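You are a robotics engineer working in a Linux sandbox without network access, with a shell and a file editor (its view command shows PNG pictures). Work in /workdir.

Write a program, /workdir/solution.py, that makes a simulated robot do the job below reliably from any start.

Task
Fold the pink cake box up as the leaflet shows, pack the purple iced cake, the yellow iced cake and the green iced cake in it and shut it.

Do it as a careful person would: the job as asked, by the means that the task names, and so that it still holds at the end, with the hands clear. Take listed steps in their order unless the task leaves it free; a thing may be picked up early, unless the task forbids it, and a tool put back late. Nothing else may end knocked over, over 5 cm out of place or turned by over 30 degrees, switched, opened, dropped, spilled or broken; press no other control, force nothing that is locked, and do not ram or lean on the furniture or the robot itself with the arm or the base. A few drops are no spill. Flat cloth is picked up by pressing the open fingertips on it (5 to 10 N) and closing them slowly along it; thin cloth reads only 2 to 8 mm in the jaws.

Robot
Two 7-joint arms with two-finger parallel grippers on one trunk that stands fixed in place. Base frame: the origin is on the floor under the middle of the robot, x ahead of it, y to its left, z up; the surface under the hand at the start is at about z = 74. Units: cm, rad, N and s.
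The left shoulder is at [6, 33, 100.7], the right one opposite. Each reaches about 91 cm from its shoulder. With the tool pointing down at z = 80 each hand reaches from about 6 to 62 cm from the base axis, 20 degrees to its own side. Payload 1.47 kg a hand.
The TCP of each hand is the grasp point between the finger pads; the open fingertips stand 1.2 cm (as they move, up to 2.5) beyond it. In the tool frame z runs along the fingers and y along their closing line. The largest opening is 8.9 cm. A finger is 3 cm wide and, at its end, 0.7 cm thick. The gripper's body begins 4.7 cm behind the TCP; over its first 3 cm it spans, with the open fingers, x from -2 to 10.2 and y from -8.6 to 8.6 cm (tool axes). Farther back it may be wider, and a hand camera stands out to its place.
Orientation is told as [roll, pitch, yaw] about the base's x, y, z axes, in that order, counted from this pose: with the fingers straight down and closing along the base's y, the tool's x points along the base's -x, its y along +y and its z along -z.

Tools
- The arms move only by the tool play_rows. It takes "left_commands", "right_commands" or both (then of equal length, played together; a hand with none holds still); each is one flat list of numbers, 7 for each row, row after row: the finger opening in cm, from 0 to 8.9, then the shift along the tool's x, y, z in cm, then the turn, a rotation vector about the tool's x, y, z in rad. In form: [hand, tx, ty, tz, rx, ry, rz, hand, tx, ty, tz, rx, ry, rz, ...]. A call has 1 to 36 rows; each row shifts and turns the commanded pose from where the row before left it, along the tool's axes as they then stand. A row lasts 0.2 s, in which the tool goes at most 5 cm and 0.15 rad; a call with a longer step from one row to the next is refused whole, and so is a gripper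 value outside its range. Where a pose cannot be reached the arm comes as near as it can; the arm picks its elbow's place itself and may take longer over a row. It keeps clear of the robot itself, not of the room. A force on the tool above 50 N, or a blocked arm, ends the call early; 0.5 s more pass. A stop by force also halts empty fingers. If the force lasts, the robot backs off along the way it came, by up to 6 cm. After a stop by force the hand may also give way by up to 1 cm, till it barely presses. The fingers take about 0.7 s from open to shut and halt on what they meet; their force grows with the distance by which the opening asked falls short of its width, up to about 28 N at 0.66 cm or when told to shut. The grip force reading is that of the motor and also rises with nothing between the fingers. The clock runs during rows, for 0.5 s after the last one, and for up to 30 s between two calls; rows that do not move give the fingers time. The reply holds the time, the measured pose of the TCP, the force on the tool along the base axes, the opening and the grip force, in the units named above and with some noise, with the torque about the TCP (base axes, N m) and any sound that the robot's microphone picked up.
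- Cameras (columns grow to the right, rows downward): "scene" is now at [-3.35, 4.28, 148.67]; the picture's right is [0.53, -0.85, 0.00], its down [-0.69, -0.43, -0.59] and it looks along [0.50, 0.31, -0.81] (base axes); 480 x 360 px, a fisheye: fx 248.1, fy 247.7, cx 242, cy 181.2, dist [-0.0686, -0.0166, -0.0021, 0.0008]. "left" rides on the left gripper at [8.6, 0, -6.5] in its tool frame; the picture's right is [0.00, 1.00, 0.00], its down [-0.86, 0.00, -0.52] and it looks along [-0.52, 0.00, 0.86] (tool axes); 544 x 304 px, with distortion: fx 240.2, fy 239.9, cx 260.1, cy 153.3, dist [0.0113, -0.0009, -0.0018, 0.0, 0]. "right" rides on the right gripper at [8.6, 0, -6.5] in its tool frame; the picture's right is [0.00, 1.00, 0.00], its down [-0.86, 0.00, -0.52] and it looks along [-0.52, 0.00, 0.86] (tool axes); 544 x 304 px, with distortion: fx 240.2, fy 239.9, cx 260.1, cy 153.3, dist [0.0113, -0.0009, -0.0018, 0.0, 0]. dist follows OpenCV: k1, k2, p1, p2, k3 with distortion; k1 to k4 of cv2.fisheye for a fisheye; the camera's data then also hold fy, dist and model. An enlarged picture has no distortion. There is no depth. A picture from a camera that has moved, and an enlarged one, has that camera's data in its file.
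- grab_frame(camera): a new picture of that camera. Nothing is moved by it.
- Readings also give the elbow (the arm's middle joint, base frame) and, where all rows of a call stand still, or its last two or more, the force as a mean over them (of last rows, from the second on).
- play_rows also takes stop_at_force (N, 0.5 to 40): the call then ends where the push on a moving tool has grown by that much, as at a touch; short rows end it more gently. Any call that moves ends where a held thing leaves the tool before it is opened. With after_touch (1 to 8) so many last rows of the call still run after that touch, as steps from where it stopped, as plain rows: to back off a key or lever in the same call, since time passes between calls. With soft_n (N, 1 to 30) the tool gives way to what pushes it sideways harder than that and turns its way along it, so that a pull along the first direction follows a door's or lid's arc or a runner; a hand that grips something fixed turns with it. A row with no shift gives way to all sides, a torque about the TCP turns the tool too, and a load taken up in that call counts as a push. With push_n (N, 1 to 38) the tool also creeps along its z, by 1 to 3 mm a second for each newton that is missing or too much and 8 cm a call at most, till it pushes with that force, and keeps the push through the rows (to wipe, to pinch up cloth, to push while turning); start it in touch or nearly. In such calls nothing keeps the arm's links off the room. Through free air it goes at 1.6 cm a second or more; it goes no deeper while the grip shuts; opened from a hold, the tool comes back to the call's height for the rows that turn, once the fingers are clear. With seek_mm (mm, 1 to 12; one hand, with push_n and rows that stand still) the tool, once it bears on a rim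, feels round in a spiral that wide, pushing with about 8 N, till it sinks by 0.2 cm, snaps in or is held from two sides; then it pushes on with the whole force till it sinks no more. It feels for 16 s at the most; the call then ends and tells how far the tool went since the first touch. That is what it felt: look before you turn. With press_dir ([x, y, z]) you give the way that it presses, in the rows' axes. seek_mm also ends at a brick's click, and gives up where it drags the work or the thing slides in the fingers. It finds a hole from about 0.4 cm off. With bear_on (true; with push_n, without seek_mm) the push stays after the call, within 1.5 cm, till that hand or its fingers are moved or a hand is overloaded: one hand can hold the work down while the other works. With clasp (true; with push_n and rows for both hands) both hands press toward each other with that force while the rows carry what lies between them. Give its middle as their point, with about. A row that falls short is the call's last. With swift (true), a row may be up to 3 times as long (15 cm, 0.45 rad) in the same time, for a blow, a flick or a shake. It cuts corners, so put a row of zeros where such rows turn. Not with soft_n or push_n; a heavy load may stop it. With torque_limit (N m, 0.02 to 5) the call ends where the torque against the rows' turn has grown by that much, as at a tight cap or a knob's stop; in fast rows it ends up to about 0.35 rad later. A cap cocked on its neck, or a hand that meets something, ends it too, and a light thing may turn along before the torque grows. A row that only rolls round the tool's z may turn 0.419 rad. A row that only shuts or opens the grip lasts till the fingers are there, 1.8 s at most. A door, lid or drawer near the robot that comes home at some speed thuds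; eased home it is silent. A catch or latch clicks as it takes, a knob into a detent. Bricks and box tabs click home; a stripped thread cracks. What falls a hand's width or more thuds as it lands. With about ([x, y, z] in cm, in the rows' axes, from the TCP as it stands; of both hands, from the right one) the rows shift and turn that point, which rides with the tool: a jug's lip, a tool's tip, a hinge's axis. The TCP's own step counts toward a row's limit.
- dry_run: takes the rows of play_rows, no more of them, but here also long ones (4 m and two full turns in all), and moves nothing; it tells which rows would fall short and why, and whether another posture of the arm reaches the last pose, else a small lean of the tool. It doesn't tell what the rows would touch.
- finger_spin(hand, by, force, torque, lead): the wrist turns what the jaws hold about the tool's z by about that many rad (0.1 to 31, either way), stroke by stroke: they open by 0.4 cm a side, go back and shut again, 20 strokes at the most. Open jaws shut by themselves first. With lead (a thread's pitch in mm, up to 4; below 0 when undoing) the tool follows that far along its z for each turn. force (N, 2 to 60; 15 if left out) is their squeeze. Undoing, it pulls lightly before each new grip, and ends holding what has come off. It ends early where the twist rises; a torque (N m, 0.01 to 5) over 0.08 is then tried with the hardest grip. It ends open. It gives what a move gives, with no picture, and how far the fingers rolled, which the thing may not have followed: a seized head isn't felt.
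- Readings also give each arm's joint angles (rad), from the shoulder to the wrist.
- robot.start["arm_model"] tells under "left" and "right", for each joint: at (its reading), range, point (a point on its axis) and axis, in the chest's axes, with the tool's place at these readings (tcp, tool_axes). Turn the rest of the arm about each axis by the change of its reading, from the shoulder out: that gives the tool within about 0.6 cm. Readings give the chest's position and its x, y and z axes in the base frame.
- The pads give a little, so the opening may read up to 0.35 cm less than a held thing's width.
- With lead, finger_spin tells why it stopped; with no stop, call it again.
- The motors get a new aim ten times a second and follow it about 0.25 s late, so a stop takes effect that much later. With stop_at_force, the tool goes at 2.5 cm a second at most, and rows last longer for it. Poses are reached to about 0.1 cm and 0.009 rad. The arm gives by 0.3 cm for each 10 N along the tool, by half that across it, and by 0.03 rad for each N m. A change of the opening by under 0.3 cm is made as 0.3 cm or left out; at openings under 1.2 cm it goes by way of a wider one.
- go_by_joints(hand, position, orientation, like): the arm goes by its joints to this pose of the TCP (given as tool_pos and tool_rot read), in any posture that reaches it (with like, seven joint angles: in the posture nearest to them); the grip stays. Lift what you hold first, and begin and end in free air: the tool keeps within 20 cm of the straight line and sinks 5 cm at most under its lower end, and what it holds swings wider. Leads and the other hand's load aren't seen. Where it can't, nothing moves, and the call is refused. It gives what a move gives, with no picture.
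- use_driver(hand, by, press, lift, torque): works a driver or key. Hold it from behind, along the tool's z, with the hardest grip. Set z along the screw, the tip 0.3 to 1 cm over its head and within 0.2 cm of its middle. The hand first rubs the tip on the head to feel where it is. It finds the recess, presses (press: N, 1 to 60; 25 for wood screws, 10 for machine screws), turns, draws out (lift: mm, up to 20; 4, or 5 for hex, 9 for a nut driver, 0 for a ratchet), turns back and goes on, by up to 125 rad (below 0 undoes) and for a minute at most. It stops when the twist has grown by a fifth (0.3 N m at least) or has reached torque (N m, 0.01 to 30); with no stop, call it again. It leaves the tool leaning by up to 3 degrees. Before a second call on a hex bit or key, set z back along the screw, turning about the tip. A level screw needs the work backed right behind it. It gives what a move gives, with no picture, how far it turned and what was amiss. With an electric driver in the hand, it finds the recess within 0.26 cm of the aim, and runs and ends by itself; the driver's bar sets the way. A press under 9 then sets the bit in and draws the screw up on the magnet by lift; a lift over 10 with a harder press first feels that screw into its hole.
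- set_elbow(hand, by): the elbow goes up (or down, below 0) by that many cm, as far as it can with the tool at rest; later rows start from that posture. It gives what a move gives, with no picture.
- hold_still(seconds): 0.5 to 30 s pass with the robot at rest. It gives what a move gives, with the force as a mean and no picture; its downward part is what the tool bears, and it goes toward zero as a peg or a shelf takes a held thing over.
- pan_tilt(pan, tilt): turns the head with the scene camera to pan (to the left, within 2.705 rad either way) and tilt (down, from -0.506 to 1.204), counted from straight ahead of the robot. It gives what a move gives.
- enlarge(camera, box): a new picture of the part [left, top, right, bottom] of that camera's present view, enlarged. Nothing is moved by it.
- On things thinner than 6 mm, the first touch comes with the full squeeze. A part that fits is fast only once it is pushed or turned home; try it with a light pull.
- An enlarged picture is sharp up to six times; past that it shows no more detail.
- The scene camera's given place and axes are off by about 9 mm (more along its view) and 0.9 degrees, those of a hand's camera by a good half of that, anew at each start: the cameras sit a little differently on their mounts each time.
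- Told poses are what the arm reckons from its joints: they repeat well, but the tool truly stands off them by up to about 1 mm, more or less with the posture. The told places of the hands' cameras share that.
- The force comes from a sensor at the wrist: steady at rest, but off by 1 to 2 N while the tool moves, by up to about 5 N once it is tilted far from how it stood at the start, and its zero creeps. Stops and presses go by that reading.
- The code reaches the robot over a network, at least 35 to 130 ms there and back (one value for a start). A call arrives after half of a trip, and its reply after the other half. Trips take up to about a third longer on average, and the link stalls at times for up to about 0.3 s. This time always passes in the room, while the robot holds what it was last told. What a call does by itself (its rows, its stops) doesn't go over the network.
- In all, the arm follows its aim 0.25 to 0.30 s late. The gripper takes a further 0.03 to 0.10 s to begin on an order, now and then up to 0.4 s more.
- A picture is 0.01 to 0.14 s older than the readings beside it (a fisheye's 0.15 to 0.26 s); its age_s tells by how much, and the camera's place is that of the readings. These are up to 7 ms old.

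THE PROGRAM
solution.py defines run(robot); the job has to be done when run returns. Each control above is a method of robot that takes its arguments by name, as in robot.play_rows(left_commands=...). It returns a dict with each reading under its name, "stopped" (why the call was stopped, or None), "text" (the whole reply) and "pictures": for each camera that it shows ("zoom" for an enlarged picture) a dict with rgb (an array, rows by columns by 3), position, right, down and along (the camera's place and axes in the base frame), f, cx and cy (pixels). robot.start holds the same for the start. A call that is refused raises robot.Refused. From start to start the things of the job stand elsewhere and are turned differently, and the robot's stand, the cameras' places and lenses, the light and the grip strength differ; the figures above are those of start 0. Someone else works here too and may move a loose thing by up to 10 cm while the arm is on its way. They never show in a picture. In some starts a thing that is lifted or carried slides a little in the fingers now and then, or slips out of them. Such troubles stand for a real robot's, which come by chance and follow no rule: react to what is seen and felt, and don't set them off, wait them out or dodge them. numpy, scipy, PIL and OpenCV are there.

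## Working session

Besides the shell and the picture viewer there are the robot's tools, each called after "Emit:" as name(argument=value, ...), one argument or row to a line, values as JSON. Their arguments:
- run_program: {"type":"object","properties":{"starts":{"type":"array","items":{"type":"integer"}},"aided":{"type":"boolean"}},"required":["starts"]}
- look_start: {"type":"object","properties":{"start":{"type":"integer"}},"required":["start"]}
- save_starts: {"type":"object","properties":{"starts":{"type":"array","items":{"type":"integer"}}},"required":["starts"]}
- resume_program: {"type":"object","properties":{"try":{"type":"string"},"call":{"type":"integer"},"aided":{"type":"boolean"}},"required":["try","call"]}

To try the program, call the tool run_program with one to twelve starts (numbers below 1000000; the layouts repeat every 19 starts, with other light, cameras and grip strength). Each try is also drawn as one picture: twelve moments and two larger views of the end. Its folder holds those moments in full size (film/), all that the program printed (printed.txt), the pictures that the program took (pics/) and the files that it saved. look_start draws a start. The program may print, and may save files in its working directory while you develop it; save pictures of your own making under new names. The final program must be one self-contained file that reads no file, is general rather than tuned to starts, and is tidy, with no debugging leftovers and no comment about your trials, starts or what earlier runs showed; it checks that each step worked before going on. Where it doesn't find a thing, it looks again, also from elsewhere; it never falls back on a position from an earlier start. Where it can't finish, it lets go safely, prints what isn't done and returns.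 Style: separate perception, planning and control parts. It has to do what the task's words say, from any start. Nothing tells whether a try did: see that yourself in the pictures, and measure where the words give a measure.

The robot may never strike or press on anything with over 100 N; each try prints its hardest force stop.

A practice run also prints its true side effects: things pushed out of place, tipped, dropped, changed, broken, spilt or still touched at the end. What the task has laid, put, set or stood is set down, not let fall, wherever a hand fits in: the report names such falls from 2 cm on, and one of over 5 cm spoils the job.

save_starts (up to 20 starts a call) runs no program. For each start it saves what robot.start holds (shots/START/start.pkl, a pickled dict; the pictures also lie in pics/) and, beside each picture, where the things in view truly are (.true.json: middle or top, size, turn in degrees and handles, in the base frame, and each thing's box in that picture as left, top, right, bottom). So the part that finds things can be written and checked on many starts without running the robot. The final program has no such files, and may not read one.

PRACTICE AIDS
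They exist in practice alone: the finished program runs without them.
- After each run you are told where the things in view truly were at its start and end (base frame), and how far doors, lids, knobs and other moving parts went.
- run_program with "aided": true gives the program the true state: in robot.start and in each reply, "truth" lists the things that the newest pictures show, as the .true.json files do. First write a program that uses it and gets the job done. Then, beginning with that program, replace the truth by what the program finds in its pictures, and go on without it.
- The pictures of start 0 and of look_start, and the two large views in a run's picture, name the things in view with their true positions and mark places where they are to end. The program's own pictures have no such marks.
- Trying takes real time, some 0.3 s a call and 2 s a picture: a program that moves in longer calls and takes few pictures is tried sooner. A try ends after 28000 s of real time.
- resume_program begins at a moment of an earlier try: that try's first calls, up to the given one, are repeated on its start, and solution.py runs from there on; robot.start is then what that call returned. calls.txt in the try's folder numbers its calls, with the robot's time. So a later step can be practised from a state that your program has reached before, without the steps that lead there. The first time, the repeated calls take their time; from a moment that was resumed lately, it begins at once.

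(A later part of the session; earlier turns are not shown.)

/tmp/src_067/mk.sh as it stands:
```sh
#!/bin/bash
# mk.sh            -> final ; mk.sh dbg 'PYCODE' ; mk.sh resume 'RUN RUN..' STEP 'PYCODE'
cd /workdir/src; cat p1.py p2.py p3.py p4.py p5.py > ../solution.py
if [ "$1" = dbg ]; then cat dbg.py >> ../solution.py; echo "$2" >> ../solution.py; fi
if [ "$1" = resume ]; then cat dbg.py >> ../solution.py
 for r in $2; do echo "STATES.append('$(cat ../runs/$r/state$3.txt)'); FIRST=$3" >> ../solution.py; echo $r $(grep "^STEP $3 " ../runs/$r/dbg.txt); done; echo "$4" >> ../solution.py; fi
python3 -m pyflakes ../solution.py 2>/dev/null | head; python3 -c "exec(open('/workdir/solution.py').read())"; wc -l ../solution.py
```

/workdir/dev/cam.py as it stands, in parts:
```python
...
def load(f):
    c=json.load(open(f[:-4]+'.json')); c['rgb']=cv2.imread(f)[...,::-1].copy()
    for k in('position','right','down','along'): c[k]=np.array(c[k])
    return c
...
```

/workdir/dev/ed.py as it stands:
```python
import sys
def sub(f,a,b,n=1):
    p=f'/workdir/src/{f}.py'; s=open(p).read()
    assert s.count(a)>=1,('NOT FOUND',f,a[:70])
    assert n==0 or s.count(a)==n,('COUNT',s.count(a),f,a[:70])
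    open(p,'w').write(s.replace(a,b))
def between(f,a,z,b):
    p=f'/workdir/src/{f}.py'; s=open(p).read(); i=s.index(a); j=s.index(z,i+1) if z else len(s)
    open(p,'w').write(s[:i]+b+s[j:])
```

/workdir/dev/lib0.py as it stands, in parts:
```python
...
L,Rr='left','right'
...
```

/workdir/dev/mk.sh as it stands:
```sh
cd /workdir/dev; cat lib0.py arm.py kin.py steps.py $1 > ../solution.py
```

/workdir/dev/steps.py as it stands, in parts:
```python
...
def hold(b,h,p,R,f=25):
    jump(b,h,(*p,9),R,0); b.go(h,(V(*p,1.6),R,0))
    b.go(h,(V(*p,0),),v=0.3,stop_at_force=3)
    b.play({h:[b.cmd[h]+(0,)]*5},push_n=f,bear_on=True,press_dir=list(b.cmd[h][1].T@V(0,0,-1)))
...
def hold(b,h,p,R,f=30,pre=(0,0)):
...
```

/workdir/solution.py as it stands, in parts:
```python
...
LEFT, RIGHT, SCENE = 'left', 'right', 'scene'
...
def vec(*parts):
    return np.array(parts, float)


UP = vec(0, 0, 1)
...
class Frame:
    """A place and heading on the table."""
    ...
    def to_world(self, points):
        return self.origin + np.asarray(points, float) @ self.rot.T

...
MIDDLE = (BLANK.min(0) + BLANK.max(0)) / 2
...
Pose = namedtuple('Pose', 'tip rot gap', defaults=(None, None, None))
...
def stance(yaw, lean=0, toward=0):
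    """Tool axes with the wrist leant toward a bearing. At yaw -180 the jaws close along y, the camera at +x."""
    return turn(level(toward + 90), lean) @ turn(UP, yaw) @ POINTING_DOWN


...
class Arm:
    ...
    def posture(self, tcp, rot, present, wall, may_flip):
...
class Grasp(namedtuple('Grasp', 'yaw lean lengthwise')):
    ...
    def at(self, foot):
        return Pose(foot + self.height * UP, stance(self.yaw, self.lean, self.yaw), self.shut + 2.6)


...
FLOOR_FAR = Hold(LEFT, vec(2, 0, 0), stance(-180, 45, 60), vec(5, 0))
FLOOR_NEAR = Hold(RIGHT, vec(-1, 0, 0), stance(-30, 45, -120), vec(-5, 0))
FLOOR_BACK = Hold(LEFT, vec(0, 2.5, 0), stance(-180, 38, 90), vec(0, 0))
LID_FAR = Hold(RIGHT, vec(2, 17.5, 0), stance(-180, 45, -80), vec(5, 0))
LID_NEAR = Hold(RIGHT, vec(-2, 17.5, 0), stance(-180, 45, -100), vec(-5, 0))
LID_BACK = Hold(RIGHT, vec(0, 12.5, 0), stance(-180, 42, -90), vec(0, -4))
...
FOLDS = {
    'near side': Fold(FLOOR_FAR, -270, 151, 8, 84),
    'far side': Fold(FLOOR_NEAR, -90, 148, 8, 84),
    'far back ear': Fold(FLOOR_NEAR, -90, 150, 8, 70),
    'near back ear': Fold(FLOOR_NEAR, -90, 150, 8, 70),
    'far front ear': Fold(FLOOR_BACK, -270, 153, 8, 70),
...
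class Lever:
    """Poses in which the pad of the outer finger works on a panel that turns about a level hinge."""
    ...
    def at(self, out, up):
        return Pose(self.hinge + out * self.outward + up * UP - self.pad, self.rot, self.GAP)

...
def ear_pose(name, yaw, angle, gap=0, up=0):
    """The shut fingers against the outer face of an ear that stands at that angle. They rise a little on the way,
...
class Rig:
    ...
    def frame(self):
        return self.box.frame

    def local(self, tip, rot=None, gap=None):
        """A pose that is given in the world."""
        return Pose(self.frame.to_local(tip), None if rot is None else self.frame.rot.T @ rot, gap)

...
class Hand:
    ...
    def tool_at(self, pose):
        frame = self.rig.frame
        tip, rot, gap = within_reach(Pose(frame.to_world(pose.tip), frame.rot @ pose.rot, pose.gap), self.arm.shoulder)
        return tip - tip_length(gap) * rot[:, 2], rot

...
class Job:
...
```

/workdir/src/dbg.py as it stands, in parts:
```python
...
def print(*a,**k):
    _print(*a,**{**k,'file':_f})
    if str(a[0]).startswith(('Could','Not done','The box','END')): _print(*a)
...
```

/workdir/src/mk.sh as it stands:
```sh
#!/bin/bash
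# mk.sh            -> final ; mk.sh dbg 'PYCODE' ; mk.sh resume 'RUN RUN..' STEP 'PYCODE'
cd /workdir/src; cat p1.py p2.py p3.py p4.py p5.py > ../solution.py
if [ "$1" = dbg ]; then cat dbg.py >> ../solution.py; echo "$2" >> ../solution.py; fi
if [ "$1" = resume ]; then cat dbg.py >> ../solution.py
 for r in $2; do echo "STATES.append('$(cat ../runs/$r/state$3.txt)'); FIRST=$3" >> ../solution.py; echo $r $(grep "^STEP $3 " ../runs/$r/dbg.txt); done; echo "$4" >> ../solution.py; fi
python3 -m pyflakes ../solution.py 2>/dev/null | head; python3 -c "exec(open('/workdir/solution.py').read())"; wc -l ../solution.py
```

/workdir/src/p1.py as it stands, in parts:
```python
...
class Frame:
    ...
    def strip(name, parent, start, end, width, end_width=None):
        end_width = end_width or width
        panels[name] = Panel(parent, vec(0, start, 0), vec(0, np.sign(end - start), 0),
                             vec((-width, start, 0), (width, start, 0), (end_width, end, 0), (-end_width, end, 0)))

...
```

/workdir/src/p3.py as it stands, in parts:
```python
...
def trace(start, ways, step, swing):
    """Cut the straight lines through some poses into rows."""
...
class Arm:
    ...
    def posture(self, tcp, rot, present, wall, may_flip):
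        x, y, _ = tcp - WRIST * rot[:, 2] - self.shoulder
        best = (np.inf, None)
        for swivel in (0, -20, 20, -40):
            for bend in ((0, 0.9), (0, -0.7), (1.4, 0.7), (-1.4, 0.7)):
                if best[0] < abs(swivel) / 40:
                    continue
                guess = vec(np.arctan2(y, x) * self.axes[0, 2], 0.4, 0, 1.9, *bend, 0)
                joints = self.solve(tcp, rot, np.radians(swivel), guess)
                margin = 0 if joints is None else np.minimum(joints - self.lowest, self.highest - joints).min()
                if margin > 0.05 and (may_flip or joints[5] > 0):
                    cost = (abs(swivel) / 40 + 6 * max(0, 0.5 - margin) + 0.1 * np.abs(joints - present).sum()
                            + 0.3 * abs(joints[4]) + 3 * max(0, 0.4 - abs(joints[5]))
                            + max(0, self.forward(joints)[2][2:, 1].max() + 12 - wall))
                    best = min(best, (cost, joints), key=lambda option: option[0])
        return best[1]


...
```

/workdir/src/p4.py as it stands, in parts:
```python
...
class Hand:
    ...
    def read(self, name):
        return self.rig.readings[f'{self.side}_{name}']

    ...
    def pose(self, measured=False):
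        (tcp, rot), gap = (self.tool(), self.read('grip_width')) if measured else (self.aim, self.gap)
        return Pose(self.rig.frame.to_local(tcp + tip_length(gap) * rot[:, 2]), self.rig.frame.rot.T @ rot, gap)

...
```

```bash
cd /workdir; grep -n -A14 "fold the near wing" runs/089_start16/dbg.txt | cut -c1-200; awk -F'[][ ]' '$2>=418 && $2<=441' runs/089_start16/trace.txt | sed 's/| .* |/|/' | cut -c1-230; sed -n 414,441p runs/089_start16/calls.txt | tr '\n' ';'
python3 - <<'E'
import glob,re
# left posture at the end of the near-wing fold in all logged runs
for d in sorted(glob.glob('runs/08[059]_start*')):
    try: t=open(d+'/dbg.txt').read()
    except: continue
    m=re.search(r'STEP 11 \[(\d+)',t)
    if not m: continue
    n=int(m[1]); last=None
    for ln in open(d+'/trace.txt'):
        k=re.match(r'\[(\d+) \d+s\] l',ln)
        if k and int(k[1])<=n: last=ln
    y=re.findall(r'fit .* at \[(.*?)\]',t[:m.start()])[-1]
    print(d[5:],y,last.split('|')[-1].strip())
E
```

```text
96:STEP 10 [399 671s] fold the near wing real 740 cpu 27
97-    SHORT [401 675s] left [-0.64 -0.08 -1.38] 0.013 [0.007, 0.176, 0.031, 2.48, 1.047, 0.782, -0.855]
98-    fit [410 685s] lrs 0.91/421 at [43.78 17.05 73.96] -1.4 err [-0.02 -0.15] -0.4
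99-    hold [416 699s] [ 4.07  1.3  24.6 ] [-0.91 -0.53  0.  ]
100-    fit [421 706s] ls 0.90/305 at [43.88 17.19 73.96] -1.2 err [-0.02 -0.11] -0.2
101-    fit [437 744s] ls 0.83/262 at [43.91 17.22 73.96] -1.1 err [ 0.01 -0.08] -0.1
102-    crease near wing 91.0 true 92.7
103-   = RS=92 LS=92 RFE=90 LFE=90 RBE=85 LBE=85 FW=89 WT=81 IW=98 LW=93 RW=1
104-STEP 11 [437 744s] fold the far wing real 811 cpu 28
105-    STOP [438 747s] stopped (right hand): the force on the tool passed its limit at 53 N (the readings are from after the stop) (hand on the other arm); the commanded pose is now the measured one
106-    posture [438 747s] [-0.4  -0.27 -0.    2.39 -0.    1.02 -0.4 ] [1.04, 0.12, -1.412, 2.566, -1.834, -0.394, -1.703]
107-Could not fold the far wing: stopped (right hand): the force on the tool passed its limit at 53 N (the readings are from after the stop) (hand on the other arm); the commanded pose is now the meas
108-    SHORT [441 752s] right [ 2.61 -0.86 -0.06] 0.054 [0.833, 1.077, 0.086, 1.086, 0.937, 0.63, 0.227]
109-    fit [449 763s] lrs 0.38/92 at [44.28 16.62 73.96] -1.3 err [-1.62  0.02] 0.7
110-    fit [449 763s] lrs 0.95/212 at [45.97 16.55 73.96] -2.0 err [ 0.07 -0.05] -0.0
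[422 711s] l 21 [-10.92  19.1    1.1 ] d [0.05 0.1  0.14] g 3.0 0.0 F [ 0.01 -0.6  -0.8 ] | [ 1.    0.18 -1.38  2.65 -2.42 -0.38 -2.62] [13.81, 30.38, 129.31]
[423 712s] l 7 [-10.91  19.06   0.4 ] d [0.06 0.06 0.74] g 3.0 0.0 F [-0.09 -0.6  -1.  ] | [ 0.9   0.19 -1.29  2.66 -2.36 -0.36 -2.69] [14.3, 30.59, 129.19]
[424 714s] l 5 [-10.07  19.01   0.36] d [-0.39  0.01  0.01] g 3.16 4.1 F [-8.9  -0.19  7.9 ] | [ 0.85  0.25 -1.23  2.62 -2.31 -0.4  -2.71] [15.49, 29.7, 128.7]
[425 715s] l 1 [-10.06  19.01   0.36] d [-0.39  0.01  0.01] g 3.16 3.6 F [-8.99 -0.39  7.7 ] | [ 0.85  0.25 -1.23  2.62 -2.31 -0.4  -2.71] [15.6, 29.6, 128.7]
[426 716s] l 4 [-10.02  19.     0.62] d [-0.49  0.   -0.15] g 3.16 4.0 F [-8.63  1.12 -1.1 ] | [ 0.88  0.24 -1.25  2.62 -2.33 -0.41 -2.69] [15.3, 29.6, 128.8]
[427 718s] l 4 [-9.91 18.99  1.05] d [-0.63 -0.01 -0.28] g 3.2 5.1 F [-11.01   0.27  -1.7 ] | [ 0.91  0.25 -1.29  2.61 -2.36 -0.43 -2.65] [15.19, 29.3, 128.8]
[428 719s] l 4 [-9.68 19.    1.73] d [-0.68 -0.   -0.18] g 3.25 6.4 F [-12.93   1.13   0.  ] | [ 0.97  0.25 -1.33  2.59 -2.4  -0.45 -2.6 ] [15.0, 28.89, 128.81]
[429 721s] l 4 [-9.34 18.99  2.33] d [-0.73 -0.01 -0.16] g 3.25 6.0 F [-13.72   0.91   3.8 ] | [ 0.99  0.26 -1.35  2.56 -2.42 -0.48 -2.57] [15.0, 28.58, 128.69]
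[430 722s] l 4 [-8.7  19.01  3.  ] d [-0.59  0.01 -0.01] g 3.2 6.0 F [-12.41   0.44   7.3 ] | [ 1.02  0.27 -1.38  2.54 -2.43 -0.51 -2.54] [15.0, 28.2, 128.7]
[431 726s] l 16 [-10.88  19.03   0.46] d [ 0.03  0.03 -0.04] g 3.0 0.0 F [ 0.11 -0.7  -0.5 ] | [ 0.89  0.19 -1.27  2.66 -2.37 -0.36 -2.68] [14.3, 30.79, 129.19]
[432 730s] l 15 [-4.38 18.97  1.58] d [-0.01 -0.03  0.03] g 3.0 1.2 F [-1.26 -1.73  2.8 ] | [ 0.76  0.39 -1.11  2.43 -2.26 -0.53 -2.66] [18.8, 27.3, 126.98]
[434 742s] l 17 [-7.04 19.03 10.17] d [-0.04  0.03 -0.09] g 3.0 0.0 F [ 0.32 -0.99 -0.7 ] | [ 1.47  0.31 -1.84  2.42 -2.57 -0.72 -2.36] [11.8, 25.81, 129.0]
[439 749s] l 6 [ 2.95 16.06 11.84] d [ 0.1   0.01 -0.05] g 3.0 0.2 F [-0.37 -1.61 -0.5 ] | [ 1.5   0.22 -1.87  2.47 -2.05 -0.53 -1.4 ] [11.4, 28.39, 129.6]
[440 750s] l 3 [ 0.53 16.4  21.23] d [-0.02 -0.11  0.03] g 3.0 0.1 F [-0.47 -1.61 -0.8 ] | [ 1.66  0.54 -2.2   2.37 -2.13 -0.94 -1.26] [9.2, 20.41, 127.49]
[441 752s] r 7 [ 5.58 17.22  4.61] d [ 2.6  -0.85 -0.09] g 0.0 0.1 F [ 0.09  0.3  -0.6 ] | [0.83 1.08 0.09 1.09 0.94 0.63 0.23] [24.72, -11.78, 110.0]
414 695.6 s play_rows;415 697.5 s play_rows;416 699.0 s play_rows;417 700.4 s play_rows;418 704.4 s go_by_joints;419 705.5 s hold_still;420 705.6 s grab_frame;421 705.7 s enlarge;422 710.7 s play_rows;423 712.5 s play_rows;424 714.1 s play_rows;425 715.0 s play_rows;426 716.4 s play_rows;427 717.9 s play_rows;428 719.4 s play_rows;429 720.8 s play_rows;430 722.3 s play_rows;431 726.1 s play_rows;432 729.8 s play_rows;433 738.4 s hold_still;434 742.5 s play_rows;435 743.6 s hold_still;436 743.7 s grab_frame;437 743.8 s enlarge;438 746.6 s go_by_joints;439 749.2 s play_rows;440 750.5 s play_rows;441 752.5 s play_rows;080_start193 47.21  7.85 73.89 [ 0.1  -0.35  0.08  2.77  0.    0.56  1.71] [0.8, 33.11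, 129.99]
080_start194 47.52  2.56 73.97 [ 0.23 -0.28  0.1   2.7  -0.04  0.55  1.87] [2.79, 33.19, 130.31]
080_start195 47.37  7.56 73.97 [ 0.11 -0.34  0.07  2.75  0.01  0.56  1.69] [1.31, 33.1, 130.1]
080_start196 47.3   2.51 73.95 [ 0.23 -0.3   0.11  2.72 -0.04  0.56  1.9 ] [2.4, 33.3, 130.2]
080_start197 49.85  7.56 73.91 [ 0.11 -0.23  0.04  2.66  0.01  0.53  1.63] [4.51, 32.9, 130.4]
080_start198 47.61  2.58 73.86 [ 0.22 -0.27  0.09  2.7  -0.03  0.55  1.85] [2.99, 33.2, 130.3]
080_start199 46.62  2.62 73.91 [ 0.23 -0.33  0.11  2.75 -0.04  0.56  1.9 ] [1.49, 33.5, 130.1]
080_start200 47.97  2.34 73.94 [ 0.29 -0.31  0.07  2.72 -0.08  0.56  2.01] [2.19, 33.69, 130.2]
080_start201 47.15 12.63 73.96 [-0.01 -0.36  0.03  2.77  0.04  0.56  1.49] [0.7, 32.78, 129.99]
080_start206 44.28 16.89 73.92 [-0.14 -0.5   0.03  2.88  0.08  0.59  1.35] [-3.29, 31.5, 128.92]
080_start209 49.65 12.81 73.96 [ 0.02 -0.27 -0.    2.69  0.02  0.54  1.5 ] [3.29, 33.11, 130.29]
080_start210 50.58 11.71 73.94 [ 0.02 -0.3   0.06  2.72 -0.    0.54  1.67] [2.4, 32.71, 130.3]
085_start10 48.13  2.64 73.89 [ 0.28 -0.31  0.07  2.73 -0.07  0.56  2.01] [2.19, 33.72, 130.19]
085_start1016 46.75  2.53 73.99 [ 0.23 -0.31  0.1   2.72 -0.03  0.56  1.85] [1.99, 33.39, 130.19]
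085_start12 41.02  7.66 74.02 [ 0.19 -0.62  0.04  2.95 -0.01  0.64  1.75] [-6.69, 35.2, 127.51]
085_start13 43.65  7.61 74.05 [ 0.16 -0.48  0.04  2.86 -0.01  0.59  1.7 ] [-2.88, 34.19, 129.11]
085_start15 49.95  2.73 74.01 [ 0.2  -0.19  0.08  2.62 -0.03  0.54  1.8 ] [5.49, 32.71, 130.52]
085_start18 47.44  2.76 73.94 [ 0.23 -0.3   0.1   2.72 -0.04  0.56  1.91] [2.2, 33.4, 130.2]
085_start28 46.9   2.5  73.96 [ 0.24 -0.32  0.11  2.74 -0.04  0.56  1.91] [1.72, 33.5, 130.1]
085_start34 49.84  2.61 73.9  [ 0.26 -0.2   0.03  2.63 -0.06  0.54  1.83] [5.42, 33.01, 130.51]
085_start5 47.44  7.52 73.9  [ 0.11 -0.36  0.08  2.77  0.    0.55  1.73] [0.69, 33.2, 130.0]
085_start53 50.03  2.67 73.84 [ 0.24 -0.2   0.05  2.63 -0.07  0.54  1.87] [5.2, 32.91, 130.49]
085_start7 49.84  7.62 73.97 [ 0.12 -0.23  0.04  2.66 -0.01  0.55  1.66] [4.31, 32.99, 130.39]
085_start9 46.82  2.55 73.95 [ 0.23 -0.31  0.1   2.72 -0.03  0.56  1.86] [2.09, 33.42, 130.2]
089_start0 49.74 12.48 74.03 [ 0.01 -0.26  0.01  2.69  0.02  0.55  1.52] [3.42, 33.0, 130.42]
089_start1 50.79 11.88 73.97 [ 0.02 -0.3   0.06  2.72 -0.    0.54  1.68] [2.33, 32.7, 130.21]
089_start1029 46.93  6.86 73.89 [ 0.12 -0.35  0.09  2.77  0.02  0.55  1.71] [0.9, 33.1, 130.01]
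089_start11 47.13 12.11 73.93 [ 0.   -0.35  0.04  2.77  0.04  0.55  1.5 ] [0.8, 32.79, 130.01]
089_start13 43.53  7.73 74.05 [ 0.13 -0.49  0.06  2.86  0.01  0.59  1.67] [-2.98, 33.91, 129.02]
089_start14 46.89 12.45 73.98 [-0.01 -0.39  0.05  2.8   0.04  0.56  1.52] [-0.3, 32.71, 129.8]
089_start16 43.91 17.22 73.96 [ 1.47  0.31 -1.84  2.42 -2.57 -0.72 -2.36] [11.8, 25.81, 129.0]
089_start17 46.54  2.56 73.92 [ 0.24 -0.33  0.11  2.75 -0.04  0.56  1.9 ] [1.41, 33.5, 130.1]
089_start18 47.35  2.79 73.94 [ 0.23 -0.31  0.11  2.73 -0.03  0.56  1.91] [2.09, 33.3, 130.19]
089_start22 47.2   7.52 73.96 [ 0.11 -0.34  0.07  2.76  0.01  0.55  1.68] [1.11, 33.09, 130.11]
089_start3 47.08  7.66 73.95 [ 0.11 -0.36  0.08  2.77  0.01  0.55  1.69] [0.59, 33.2, 130.01]
089_start9 46.77  2.45 73.96 [ 0.23 -0.31  0.1   2.72 -0.03  0.56  1.86] [2.09, 33.38, 130.21]
```

```bash
cd /workdir; cat > dev/post.py <<'E'
import glob,re,sys,numpy as np,collections,pickle
S=collections.defaultdict(list)
for d in sorted(sum((glob.glob(f'runs/{r}_start*') for r in sys.argv[1:]),[])):
    t=open(d+'/dbg.txt').read(); steps=[(int(m[2]),int(m[1])) for m in re.finditer(r'STEP (\d+) \[(\d+)',t)]
    per=collections.defaultdict(list)
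    for ln in open(d+'/trace.txt'):
        k=re.match(r'\[(\d+) \d+s\] (\w)',ln); q=np.array(ln.split('|')[-1].split(']')[0].strip(' [').split(),float)
        st=[s for n,s in steps if n<int(k[1])][-1]; per[st,k[2]].append(q)
    for key,qs in per.items():
        qs=np.array(qs); S[key].append((d[5:].replace('start',''),qs[:,5].min(),np.abs(qs[:,4]).max(),np.abs(qs[:,2]).max(),qs[:,3].max()))
for key in sorted(S):
    v=S[key]; a=np.array([x[1:] for x in v]); fl=[x[0] for x in v if x[1]<0]
    print(key,'q6min %.2f q5max %.2f/%.2f q3max %.2f/%.2f q4max %.2f'%(a[:,0].min(),np.median(a[:,1]),a[:,1].max(),np.median(a[:,2]),a[:,2].max(),a[:,3].max()),'flipped',len(fl),'/',len(v),fl[:6] if len(fl)<12 else '')
E
python3 dev/post.py 080 085 089; python3 -c "
import pickle,glob
s=pickle.load(open(glob.glob('/workdir/shots/*/start.pkl')[0],'rb')); print(s['arm_model']['left']['range'])"; grep -n "may_flip" src/p*.py; grep -h "posture \[" runs/08[059]*/dbg.txt | wc -l
```

```text
(0, 'l') q6min 0.43 q5max 0.32/0.58 q3max 0.55/0.94 q4max 2.63 flipped 0 / 36 []
(1, 'l') q6min 0.13 q5max 0.07/0.58 q3max 0.17/0.31 q4max 3.09 flipped 0 / 36 []
(1, 'r') q6min 0.38 q5max 0.11/0.22 q3max 0.17/0.34 q4max 2.82 flipped 0 / 36 []
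(2, 'l') q6min 1.01 q5max 0.84/0.93 q3max 0.04/0.08 q4max 2.56 flipped 0 / 36 []
(2, 'r') q6min 0.41 q5max 0.52/0.61 q3max 1.02/1.29 q4max 2.52 flipped 0 / 36 []
(3, 'l') q6min 0.79 q5max 0.80/0.88 q3max 0.05/0.07 q4max 2.55 flipped 0 / 36 []
(3, 'r') q6min -0.83 q5max 1.02/1.54 q3max 0.15/0.28 q4max 2.61 flipped 36 / 36 
(4, 'l') q6min 0.54 q5max 0.09/0.13 q3max 0.05/0.06 q4max 2.33 flipped 0 / 36 []
(5, 'l') q6min -0.97 q5max 0.29/2.42 q3max 0.06/1.43 q4max 3.07 flipped 1 / 36 ['085_12']
(6, 'l') q6min 0.54 q5max 1.21/1.36 q3max 0.10/0.20 q4max 2.54 flipped 0 / 36 []
(6, 'r') q6min -0.71 q5max 0.96/2.21 q3max 0.13/0.25 q4max 2.72 flipped 36 / 36 
(7, 'r') q6min 0.34 q5max 0.33/0.67 q3max 0.10/1.18 q4max 2.57 flipped 0 / 36 []
(8, 'r') q6min 0.37 q5max 0.35/0.41 q3max 0.09/1.18 q4max 2.48 flipped 0 / 36 []
(9, 'r') q6min 0.38 q5max 1.58/1.84 q3max 0.34/0.44 q4max 2.56 flipped 0 / 36 []
(10, 'l') q6min -0.72 q5max 1.14/2.57 q3max 0.11/1.84 q4max 3.15 flipped 1 / 36 ['089_16']
(10, 'r') q6min 0.45 q5max 1.23/1.40 q3max 0.15/0.18 q4max 2.49 flipped 0 / 36 []
(11, 'l') q6min -0.94 q5max 0.04/2.13 q3max 0.04/2.20 q4max 2.55 flipped 1 / 36 ['089_16']
(11, 'r') q6min -0.03 q5max 1.83/2.12 q3max 0.15/0.41 q4max 2.02 flipped 1 / 36 ['080_206']
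(12, 'l') q6min 0.48 q5max 0.34/0.38 q3max 0.04/0.08 q4max 2.62 flipped 0 / 36 []
(12, 'r') q6min 0.05 q5max 1.67/1.96 q3max 0.17/0.26 q4max 2.06 flipped 0 / 36 []
(13, 'l') q6min 0.47 q5max 1.01/1.11 q3max 0.15/0.25 q4max 2.63 flipped 0 / 36 []
(13, 'r') q6min 0.29 q5max 1.34/1.57 q3max 0.12/0.18 q4max 2.17 flipped 0 / 36 []
(14, 'l') q6min 0.29 q5max 0.08/1.23 q3max 0.15/0.24 q4max 2.90 flipped 0 / 36 []
(14, 'r') q6min 1.02 q5max 0.00/0.00 q3max 0.01/0.01 q4max 2.36 flipped 0 / 2 []
(15, 'l') q6min 0.27 q5max 0.08/1.11 q3max 0.12/0.22 q4max 3.04 flipped 0 / 36 []
(15, 'r') q6min 1.01 q5max 0.00/0.02 q3max 0.01/0.09 q4max 2.49 flipped 0 / 36 []
(16, 'r') q6min 0.36 q5max 0.04/0.07 q3max 0.07/0.12 q4max 2.82 flipped 0 / 36 []
(17, 'l') q6min 1.00 q5max 0.01/0.02 q3max 0.02/0.06 q4max 2.57 flipped 0 / 36 []
(18, 'l') q6min 0.67 q5max 1.22/1.34 q3max 0.18/0.27 q4max 2.57 flipped 0 / 36 []
(18, 'r') q6min 0.65 q5max 1.66/1.91 q3max 0.08/0.10 q4max 2.58 flipped 0 / 36 []
[[-3.05433, 3.05433], [-2.02458, 2.05949], [-3.05433, 3.05433], [-0.05236, 3.15905], [-3.05433, 3.05433], [-1.65806, 3.10669], [-3.05433, 3.05433]]
src/p3.py:91:    def posture(self, tcp, rot, present, wall, may_flip):
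src/p3.py:101:                if margin > 0.05 and (may_flip or joints[5] > 0):
src/p4.py:127:    def jump(self, pose, may_flip=True):
src/p4.py:135:        self.swing(pose._replace(tip=vec(*pose.tip[:2], max(height, pose.tip[2]))), may_flip)
src/p4.py:139:    def swing(self, pose, may_flip):
src/p4.py:145:        joints = self.arm.posture(tcp, rot, self.read('joint angles'), self.rig.wall, may_flip)
src/p5.py:496:            hand.jump(regaining_wall()[0], may_flip=False)
src/p5.py:499:        hand.jump(above, may_flip=False)
2
```

```bash
cd /workdir; src/mk.sh >/dev/null; cat > dev/flip.py <<'E'
import pickle,glob,sys,numpy as np
exec(open('/workdir/solution.py').read())
np.set_printoptions(precision=2,suppress=True,linewidth=200)
s=pickle.load(open(glob.glob('/workdir/shots/*/start.pkl')[0],'rb'))
class R: start=s
def poses():
    P={}
    for n,h in dict(FF=FLOOR_FAR,FN=FLOOR_NEAR,FB=FLOOR_BACK,LF=LID_FAR,LN=LID_NEAR,LB=LID_BACK).items(): P['hold '+n]=(h.side,Pose(h.spot+12*UP,h.rot,0))
    for n,f in FOLDS.items():
        side=LEFT if f.hold.side==RIGHT else RIGHT
        if n.endswith('ear'): P[n]=(side,ear_pose(n,f.yaw,-35,0.6,9))
        else: L=Lever(n,f.yaw); P[n]=(side,L.at(L.length+0.7,10))
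    return P
out={}
for x,y,wall in [(41,7.6,56),(40,8,56),(44,17,66),(42,18,66),(40,18,66),(44,8,56),(47,2.5,51),(47,12.5,61),(51,12,61),(50,2.6,51)]:
    job=Job(R); job.box.frame=Frame(x,y,74,-2); job.rig.wall=wall
    for n,(side,p) in poses().items():
        h=job.rig.hands[side]; X,Y,Z=job.box.frame.to_world(MIDDLE); Y=min(Y+25,wall-12) if side==LEFT else Y-33
        rest=h.arm.posture(*h.tool_at(job.rig.local(vec(np.clip(X-3,36,46),Y,Z+18),stance(-180),3)),h.read('joint angles'),wall,True)
        q=h.arm.posture(*h.tool_at(p),rest,wall,True); u=h.arm.posture(*h.tool_at(p),rest,wall,False)
        out[x,y,n]=q
        if len(sys.argv)<2 and (q is None or q[5]<0 or abs(q[4])>1.4): print((x,y),n,side[0],q,'| unflipped',u)
if len(sys.argv)>1:
    old=pickle.load(open('/tmp/flip.pkl','rb'))
    for k in out:
        if np.abs(out[k]-old[k]).max()>0.05: print(k,old[k],'->',out[k])
else: pickle.dump(out,open('/tmp/flip.pkl','wb'))
E
python3 dev/flip.py
```

```text
(41, 7.6) hold FN r [ 0.69  0.15  0.    2.6  -0.57 -0.43 -1.28] | unflipped [0.95 0.11 0.   2.29 2.37 0.06 2.3 ]
(41, 7.6) hold LN r [ 1.08  0.46  0.    1.9   1.49  0.2  -0.3 ] | unflipped [ 1.08  0.46  0.    1.9   1.49  0.2  -0.3 ]
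(41, 7.6) near back ear l [-0.9   0.35  1.89  2.48  2.49 -0.8  -0.14] | unflipped [ 0.71 -0.6   0.    2.94 -0.13  0.7   2.34]
(40, 8) hold FN r [ 0.73  0.14  0.    2.63 -0.49 -0.43 -1.33] | unflipped [0.97 0.11 0.   2.28 2.45 0.05 2.23]
(40, 8) hold LN r [ 1.1   0.45  0.    1.91  1.51  0.18 -0.3 ] | unflipped [ 1.1   0.45  0.    1.91  1.51  0.18 -0.3 ]
(40, 8) near back ear l [-0.96  0.36  1.98  2.52  2.49 -0.8  -0.11] | unflipped [ 0.73 -0.65  0.    2.96 -0.13  0.73  2.36]
(40, 8) near front ear r [ 0.43  0.44  0.89  1.98  2.53 -0.92  0.11] | unflipped [ 1.07 -0.12 -0.    2.52 -0.2   0.68  2.83]
(40, 8) near wing l [ 2.37  0.46 -2.36  2.65 -2.63 -0.72 -1.99] | unflipped [ 0.27 -0.94  0.    3.1  -0.05  0.82  1.84]
(44, 17) hold FN r [ 0.83  0.36  0.    2.28 -0.45 -0.3  -1.27] | unflipped [-0.25  0.77  1.17  2.09 -1.93  0.36 -0.28]
(44, 17) near back ear l [-1.5   0.38  2.1   2.56  2.53 -0.76 -0.54] | unflipped [ 0.33 -0.72  0.    3.01 -0.06  0.72  1.91]
(42, 18) hold FN r [ 0.91  0.34  0.    2.32 -0.24 -0.31 -1.41] | unflipped [-0.22  0.76  1.19  2.11 -1.95  0.4  -0.22]
(42, 18) near back ear l [-1.65  0.43  2.26  2.63  2.54 -0.76 -0.53] | unflipped [ 0.32 -0.86  0.    3.07 -0.05  0.8   1.89]
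(42, 18) near wing l [ 1.76  0.42 -2.26  2.61 -2.51 -0.75 -2.57] | unflipped [-0.2  -0.82  0.    3.05  0.06  0.75  1.3 ]
(40, 18) hold FN r [ 0.98  0.31  0.    2.37 -0.08 -0.32 -1.52] | unflipped [-0.23  0.75  1.22  2.15 -1.97  0.43 -0.16]
(40, 18) near back ear l [-1.71  0.47  2.37  2.7   2.54 -0.77 -0.48] | unflipped None
(40, 18) near wing l [-2.34  0.47  2.38  2.65  2.64 -0.72 -1.18] | unflipped [-0.22 -0.96  0.    3.1   0.06  0.83  1.28]
(44, 8) hold FN r [ 0.62  0.22  0.    2.49 -0.74 -0.42 -1.16] | unflipped [0.92 0.17 0.   2.24 2.18 0.08 2.47]
(44, 8) near wing l [-1.61  0.38  2.1   2.53  2.52 -0.74 -0.65] | unflipped [ 0.22 -0.69  0.    2.99 -0.05  0.68  1.79]
(47, 2.5) hold FN r [ 0.4   0.23  0.    2.46 -1.09 -0.47 -0.99] | unflipped [0.77 0.1  0.   2.34 1.96 0.19 2.57]
(47, 2.5) hold LN r [ 0.91  0.43  0.    1.93  1.43  0.32 -0.36] | unflipped [ 0.91  0.43  0.    1.93  1.43  0.32 -0.36]
(47, 12.5) hold FN r [ 0.65  0.35  0.    2.28 -0.85 -0.34 -1.01] | unflipped [-0.4   0.77  1.18  2.13 -1.92  0.28 -0.37]
(51, 12) hold FN r [ 0.55  0.44  0.    2.07 -1.3  -0.33 -0.63] | unflipped [-0.37  0.8   1.11  2.04 -1.8   0.23 -0.54]
(50, 2.6) hold FN r [ 0.36  0.3   0.    2.32 -1.26 -0.47 -0.84] | unflipped [0.72 0.16 0.   2.28 1.85 0.21 2.65]
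```

```bash
cd /workdir; python3 - <<'E'
exec(open('/workdir/dev/ed.py').read())
sub('p3','''    def posture(self, tcp, rot, present, wall, may_flip):
        x, y, _ =''','''    def posture(self, tcp, rot, present, wall, may_flip):
        """The best joint angles for a pose. A forearm that is rolled over swings wide on its way there and back."""
        x, y, _ =''')
sub('p3','''                            + 0.3 * abs(joints[4]) + 3 * max(0, 0.4 - abs(joints[5]))
''','''                            + np.interp(abs(joints[4]), (0, 1.9, 3), (0, 0.57, 8)) + 3 * max(0, 0.4 - abs(joints[5]))
''')
E
src/mk.sh; python3 dev/flip.py new; grep -A6 "STEP 10 " runs/085_start12/dbg.txt | cut -c1-160; grep -A6 "STEP 5 " runs/080_start206/dbg.txt | cut -c1-160;  grep -B3 -A3 "refused" runs/089_start22/dbg.txt | cut -c1-160; grep -l refused runs/0[6-8]*/printed.txt
```

```text
1793 ../solution.py
(41, 7.6, 'near back ear') [-0.9   0.35  1.89  2.48  2.49 -0.8  -0.14] -> [ 0.71 -0.6   0.    2.94 -0.13  0.7   2.34]
(40, 8, 'near back ear') [-0.96  0.36  1.98  2.52  2.49 -0.8  -0.11] -> [ 0.73 -0.65  0.    2.96 -0.13  0.73  2.36]
(40, 8, 'near front ear') [ 0.43  0.44  0.89  1.98  2.53 -0.92  0.11] -> [ 1.07 -0.12 -0.    2.52 -0.2   0.68  2.83]
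(40, 8, 'near wing') [ 2.37  0.46 -2.36  2.65 -2.63 -0.72 -1.99] -> [ 0.27 -0.94  0.    3.1  -0.05  0.82  1.84]
(44, 17, 'near back ear') [-1.5   0.38  2.1   2.56  2.53 -0.76 -0.54] -> [ 0.33 -0.72  0.    3.01 -0.06  0.72  1.91]
(42, 18, 'near back ear') [-1.65  0.43  2.26  2.63  2.54 -0.76 -0.53] -> [ 0.32 -0.86  0.    3.07 -0.05  0.8   1.89]
(42, 18, 'near wing') [ 1.76  0.42 -2.26  2.61 -2.51 -0.75 -2.57] -> [-0.2  -0.82  0.    3.05  0.06  0.75  1.3 ]
(40, 18, 'near back ear') [-1.71  0.47  2.37  2.7   2.54 -0.77 -0.48] -> [ 2.07  0.79 -2.17  2.75 -2.28 -0.95 -2.37]
(40, 18, 'near wing') [-2.34  0.47  2.38  2.65  2.64 -0.72 -1.18] -> [-0.22 -0.96  0.    3.1   0.06  0.83  1.28]
(44, 8, 'near wing') [-1.61  0.38  2.1   2.53  2.52 -0.74 -0.65] -> [ 0.22 -0.69  0.    2.99 -0.05  0.68  1.79]
STEP 10 [422 696s] fold the near wing real 821 cpu 30
    SHORT [424 701s] left [-0.6   0.14 -1.37] 0.02 [0.269, 0.154, 0.065, 2.519, 1.239, 0.66, -0.794]
    fit [433 710s] lrs 0.91/459 at [40.95  7.54 74.02] -2.8 err [0.05 0.04] 0.2
    hold [439 724s] [ 4.06  0.9  31.2 ] [-0.81 -0.68  0.  ]
    fit [444 729s] ls 0.91/335 at [41.    7.6  74.02] -2.9 err [-0.  0.] 0.1
    fit [460 767s] ls 0.87/295 at [41.02  7.66 74.02] -3.2 err [0.12 0.06] -0.2
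    crease near wing 90.0 true 91.3
STEP 5 [300 502s] fold the near back ear real 800 cpu 53
    fit [304 506s] ls 0.89/141 at [44.28 16.81 73.92] -2.0 err [ 0.08 -0.09] -0.0
    fit [311 525s] ls 0.87/178 at [44.26 16.82 73.92] -2.0 err [ 0.06 -0.08] -0.0
    crease near back ear 84.0 true 84.5
   = RS=86 LS=88 RFE=-38 LFE=-41 RBE=86 LBE=84
STEP 6 [311 525s] fold the far front ear real 832 cpu 55
    SHORT [313 533s] right [ 0.04 -0.64 -2.27] 0.038 [0.955, 0.639, -0.127, 2.232, -0.33, -0.536, -1.342]
   = RS=85 LS=88 RFE=-38 LFE=-40 RBE=85 LBE=84
STEP 6 [317 500s] fold the far front ear real 558 cpu 24
    SHORT [319 507s] right [-0.16 -0.54 -2.  ] 0.036 [0.74, 0.564, -0.136, 2.395, -0.525, -0.646, -1.346]
Could not fold the far front ear: go_by_joints was refused: it found no way there; nothing moved
    fit [330 520s] lrs 0.90/263 at [47.1   7.36 73.96] -3.4 err [0.   0.06] -0.4
    hold [336 533s] [ 0.73 -0.56 29.3 ] [-0.78  0.16  0.  ]
    fit [340 537s] rs 0.85/168 at [47.06  7.36 73.96] -3.6 err [-0.04  0.06] -0.6
runs/076_start1006/printed.txt
runs/089_start22/printed.txt
```

```bash
cd /workdir; src/mk.sh dbg 'TRIES=6; VERBOSE=False; KEEP=False'
```

```text
1911 ../solution.py
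```

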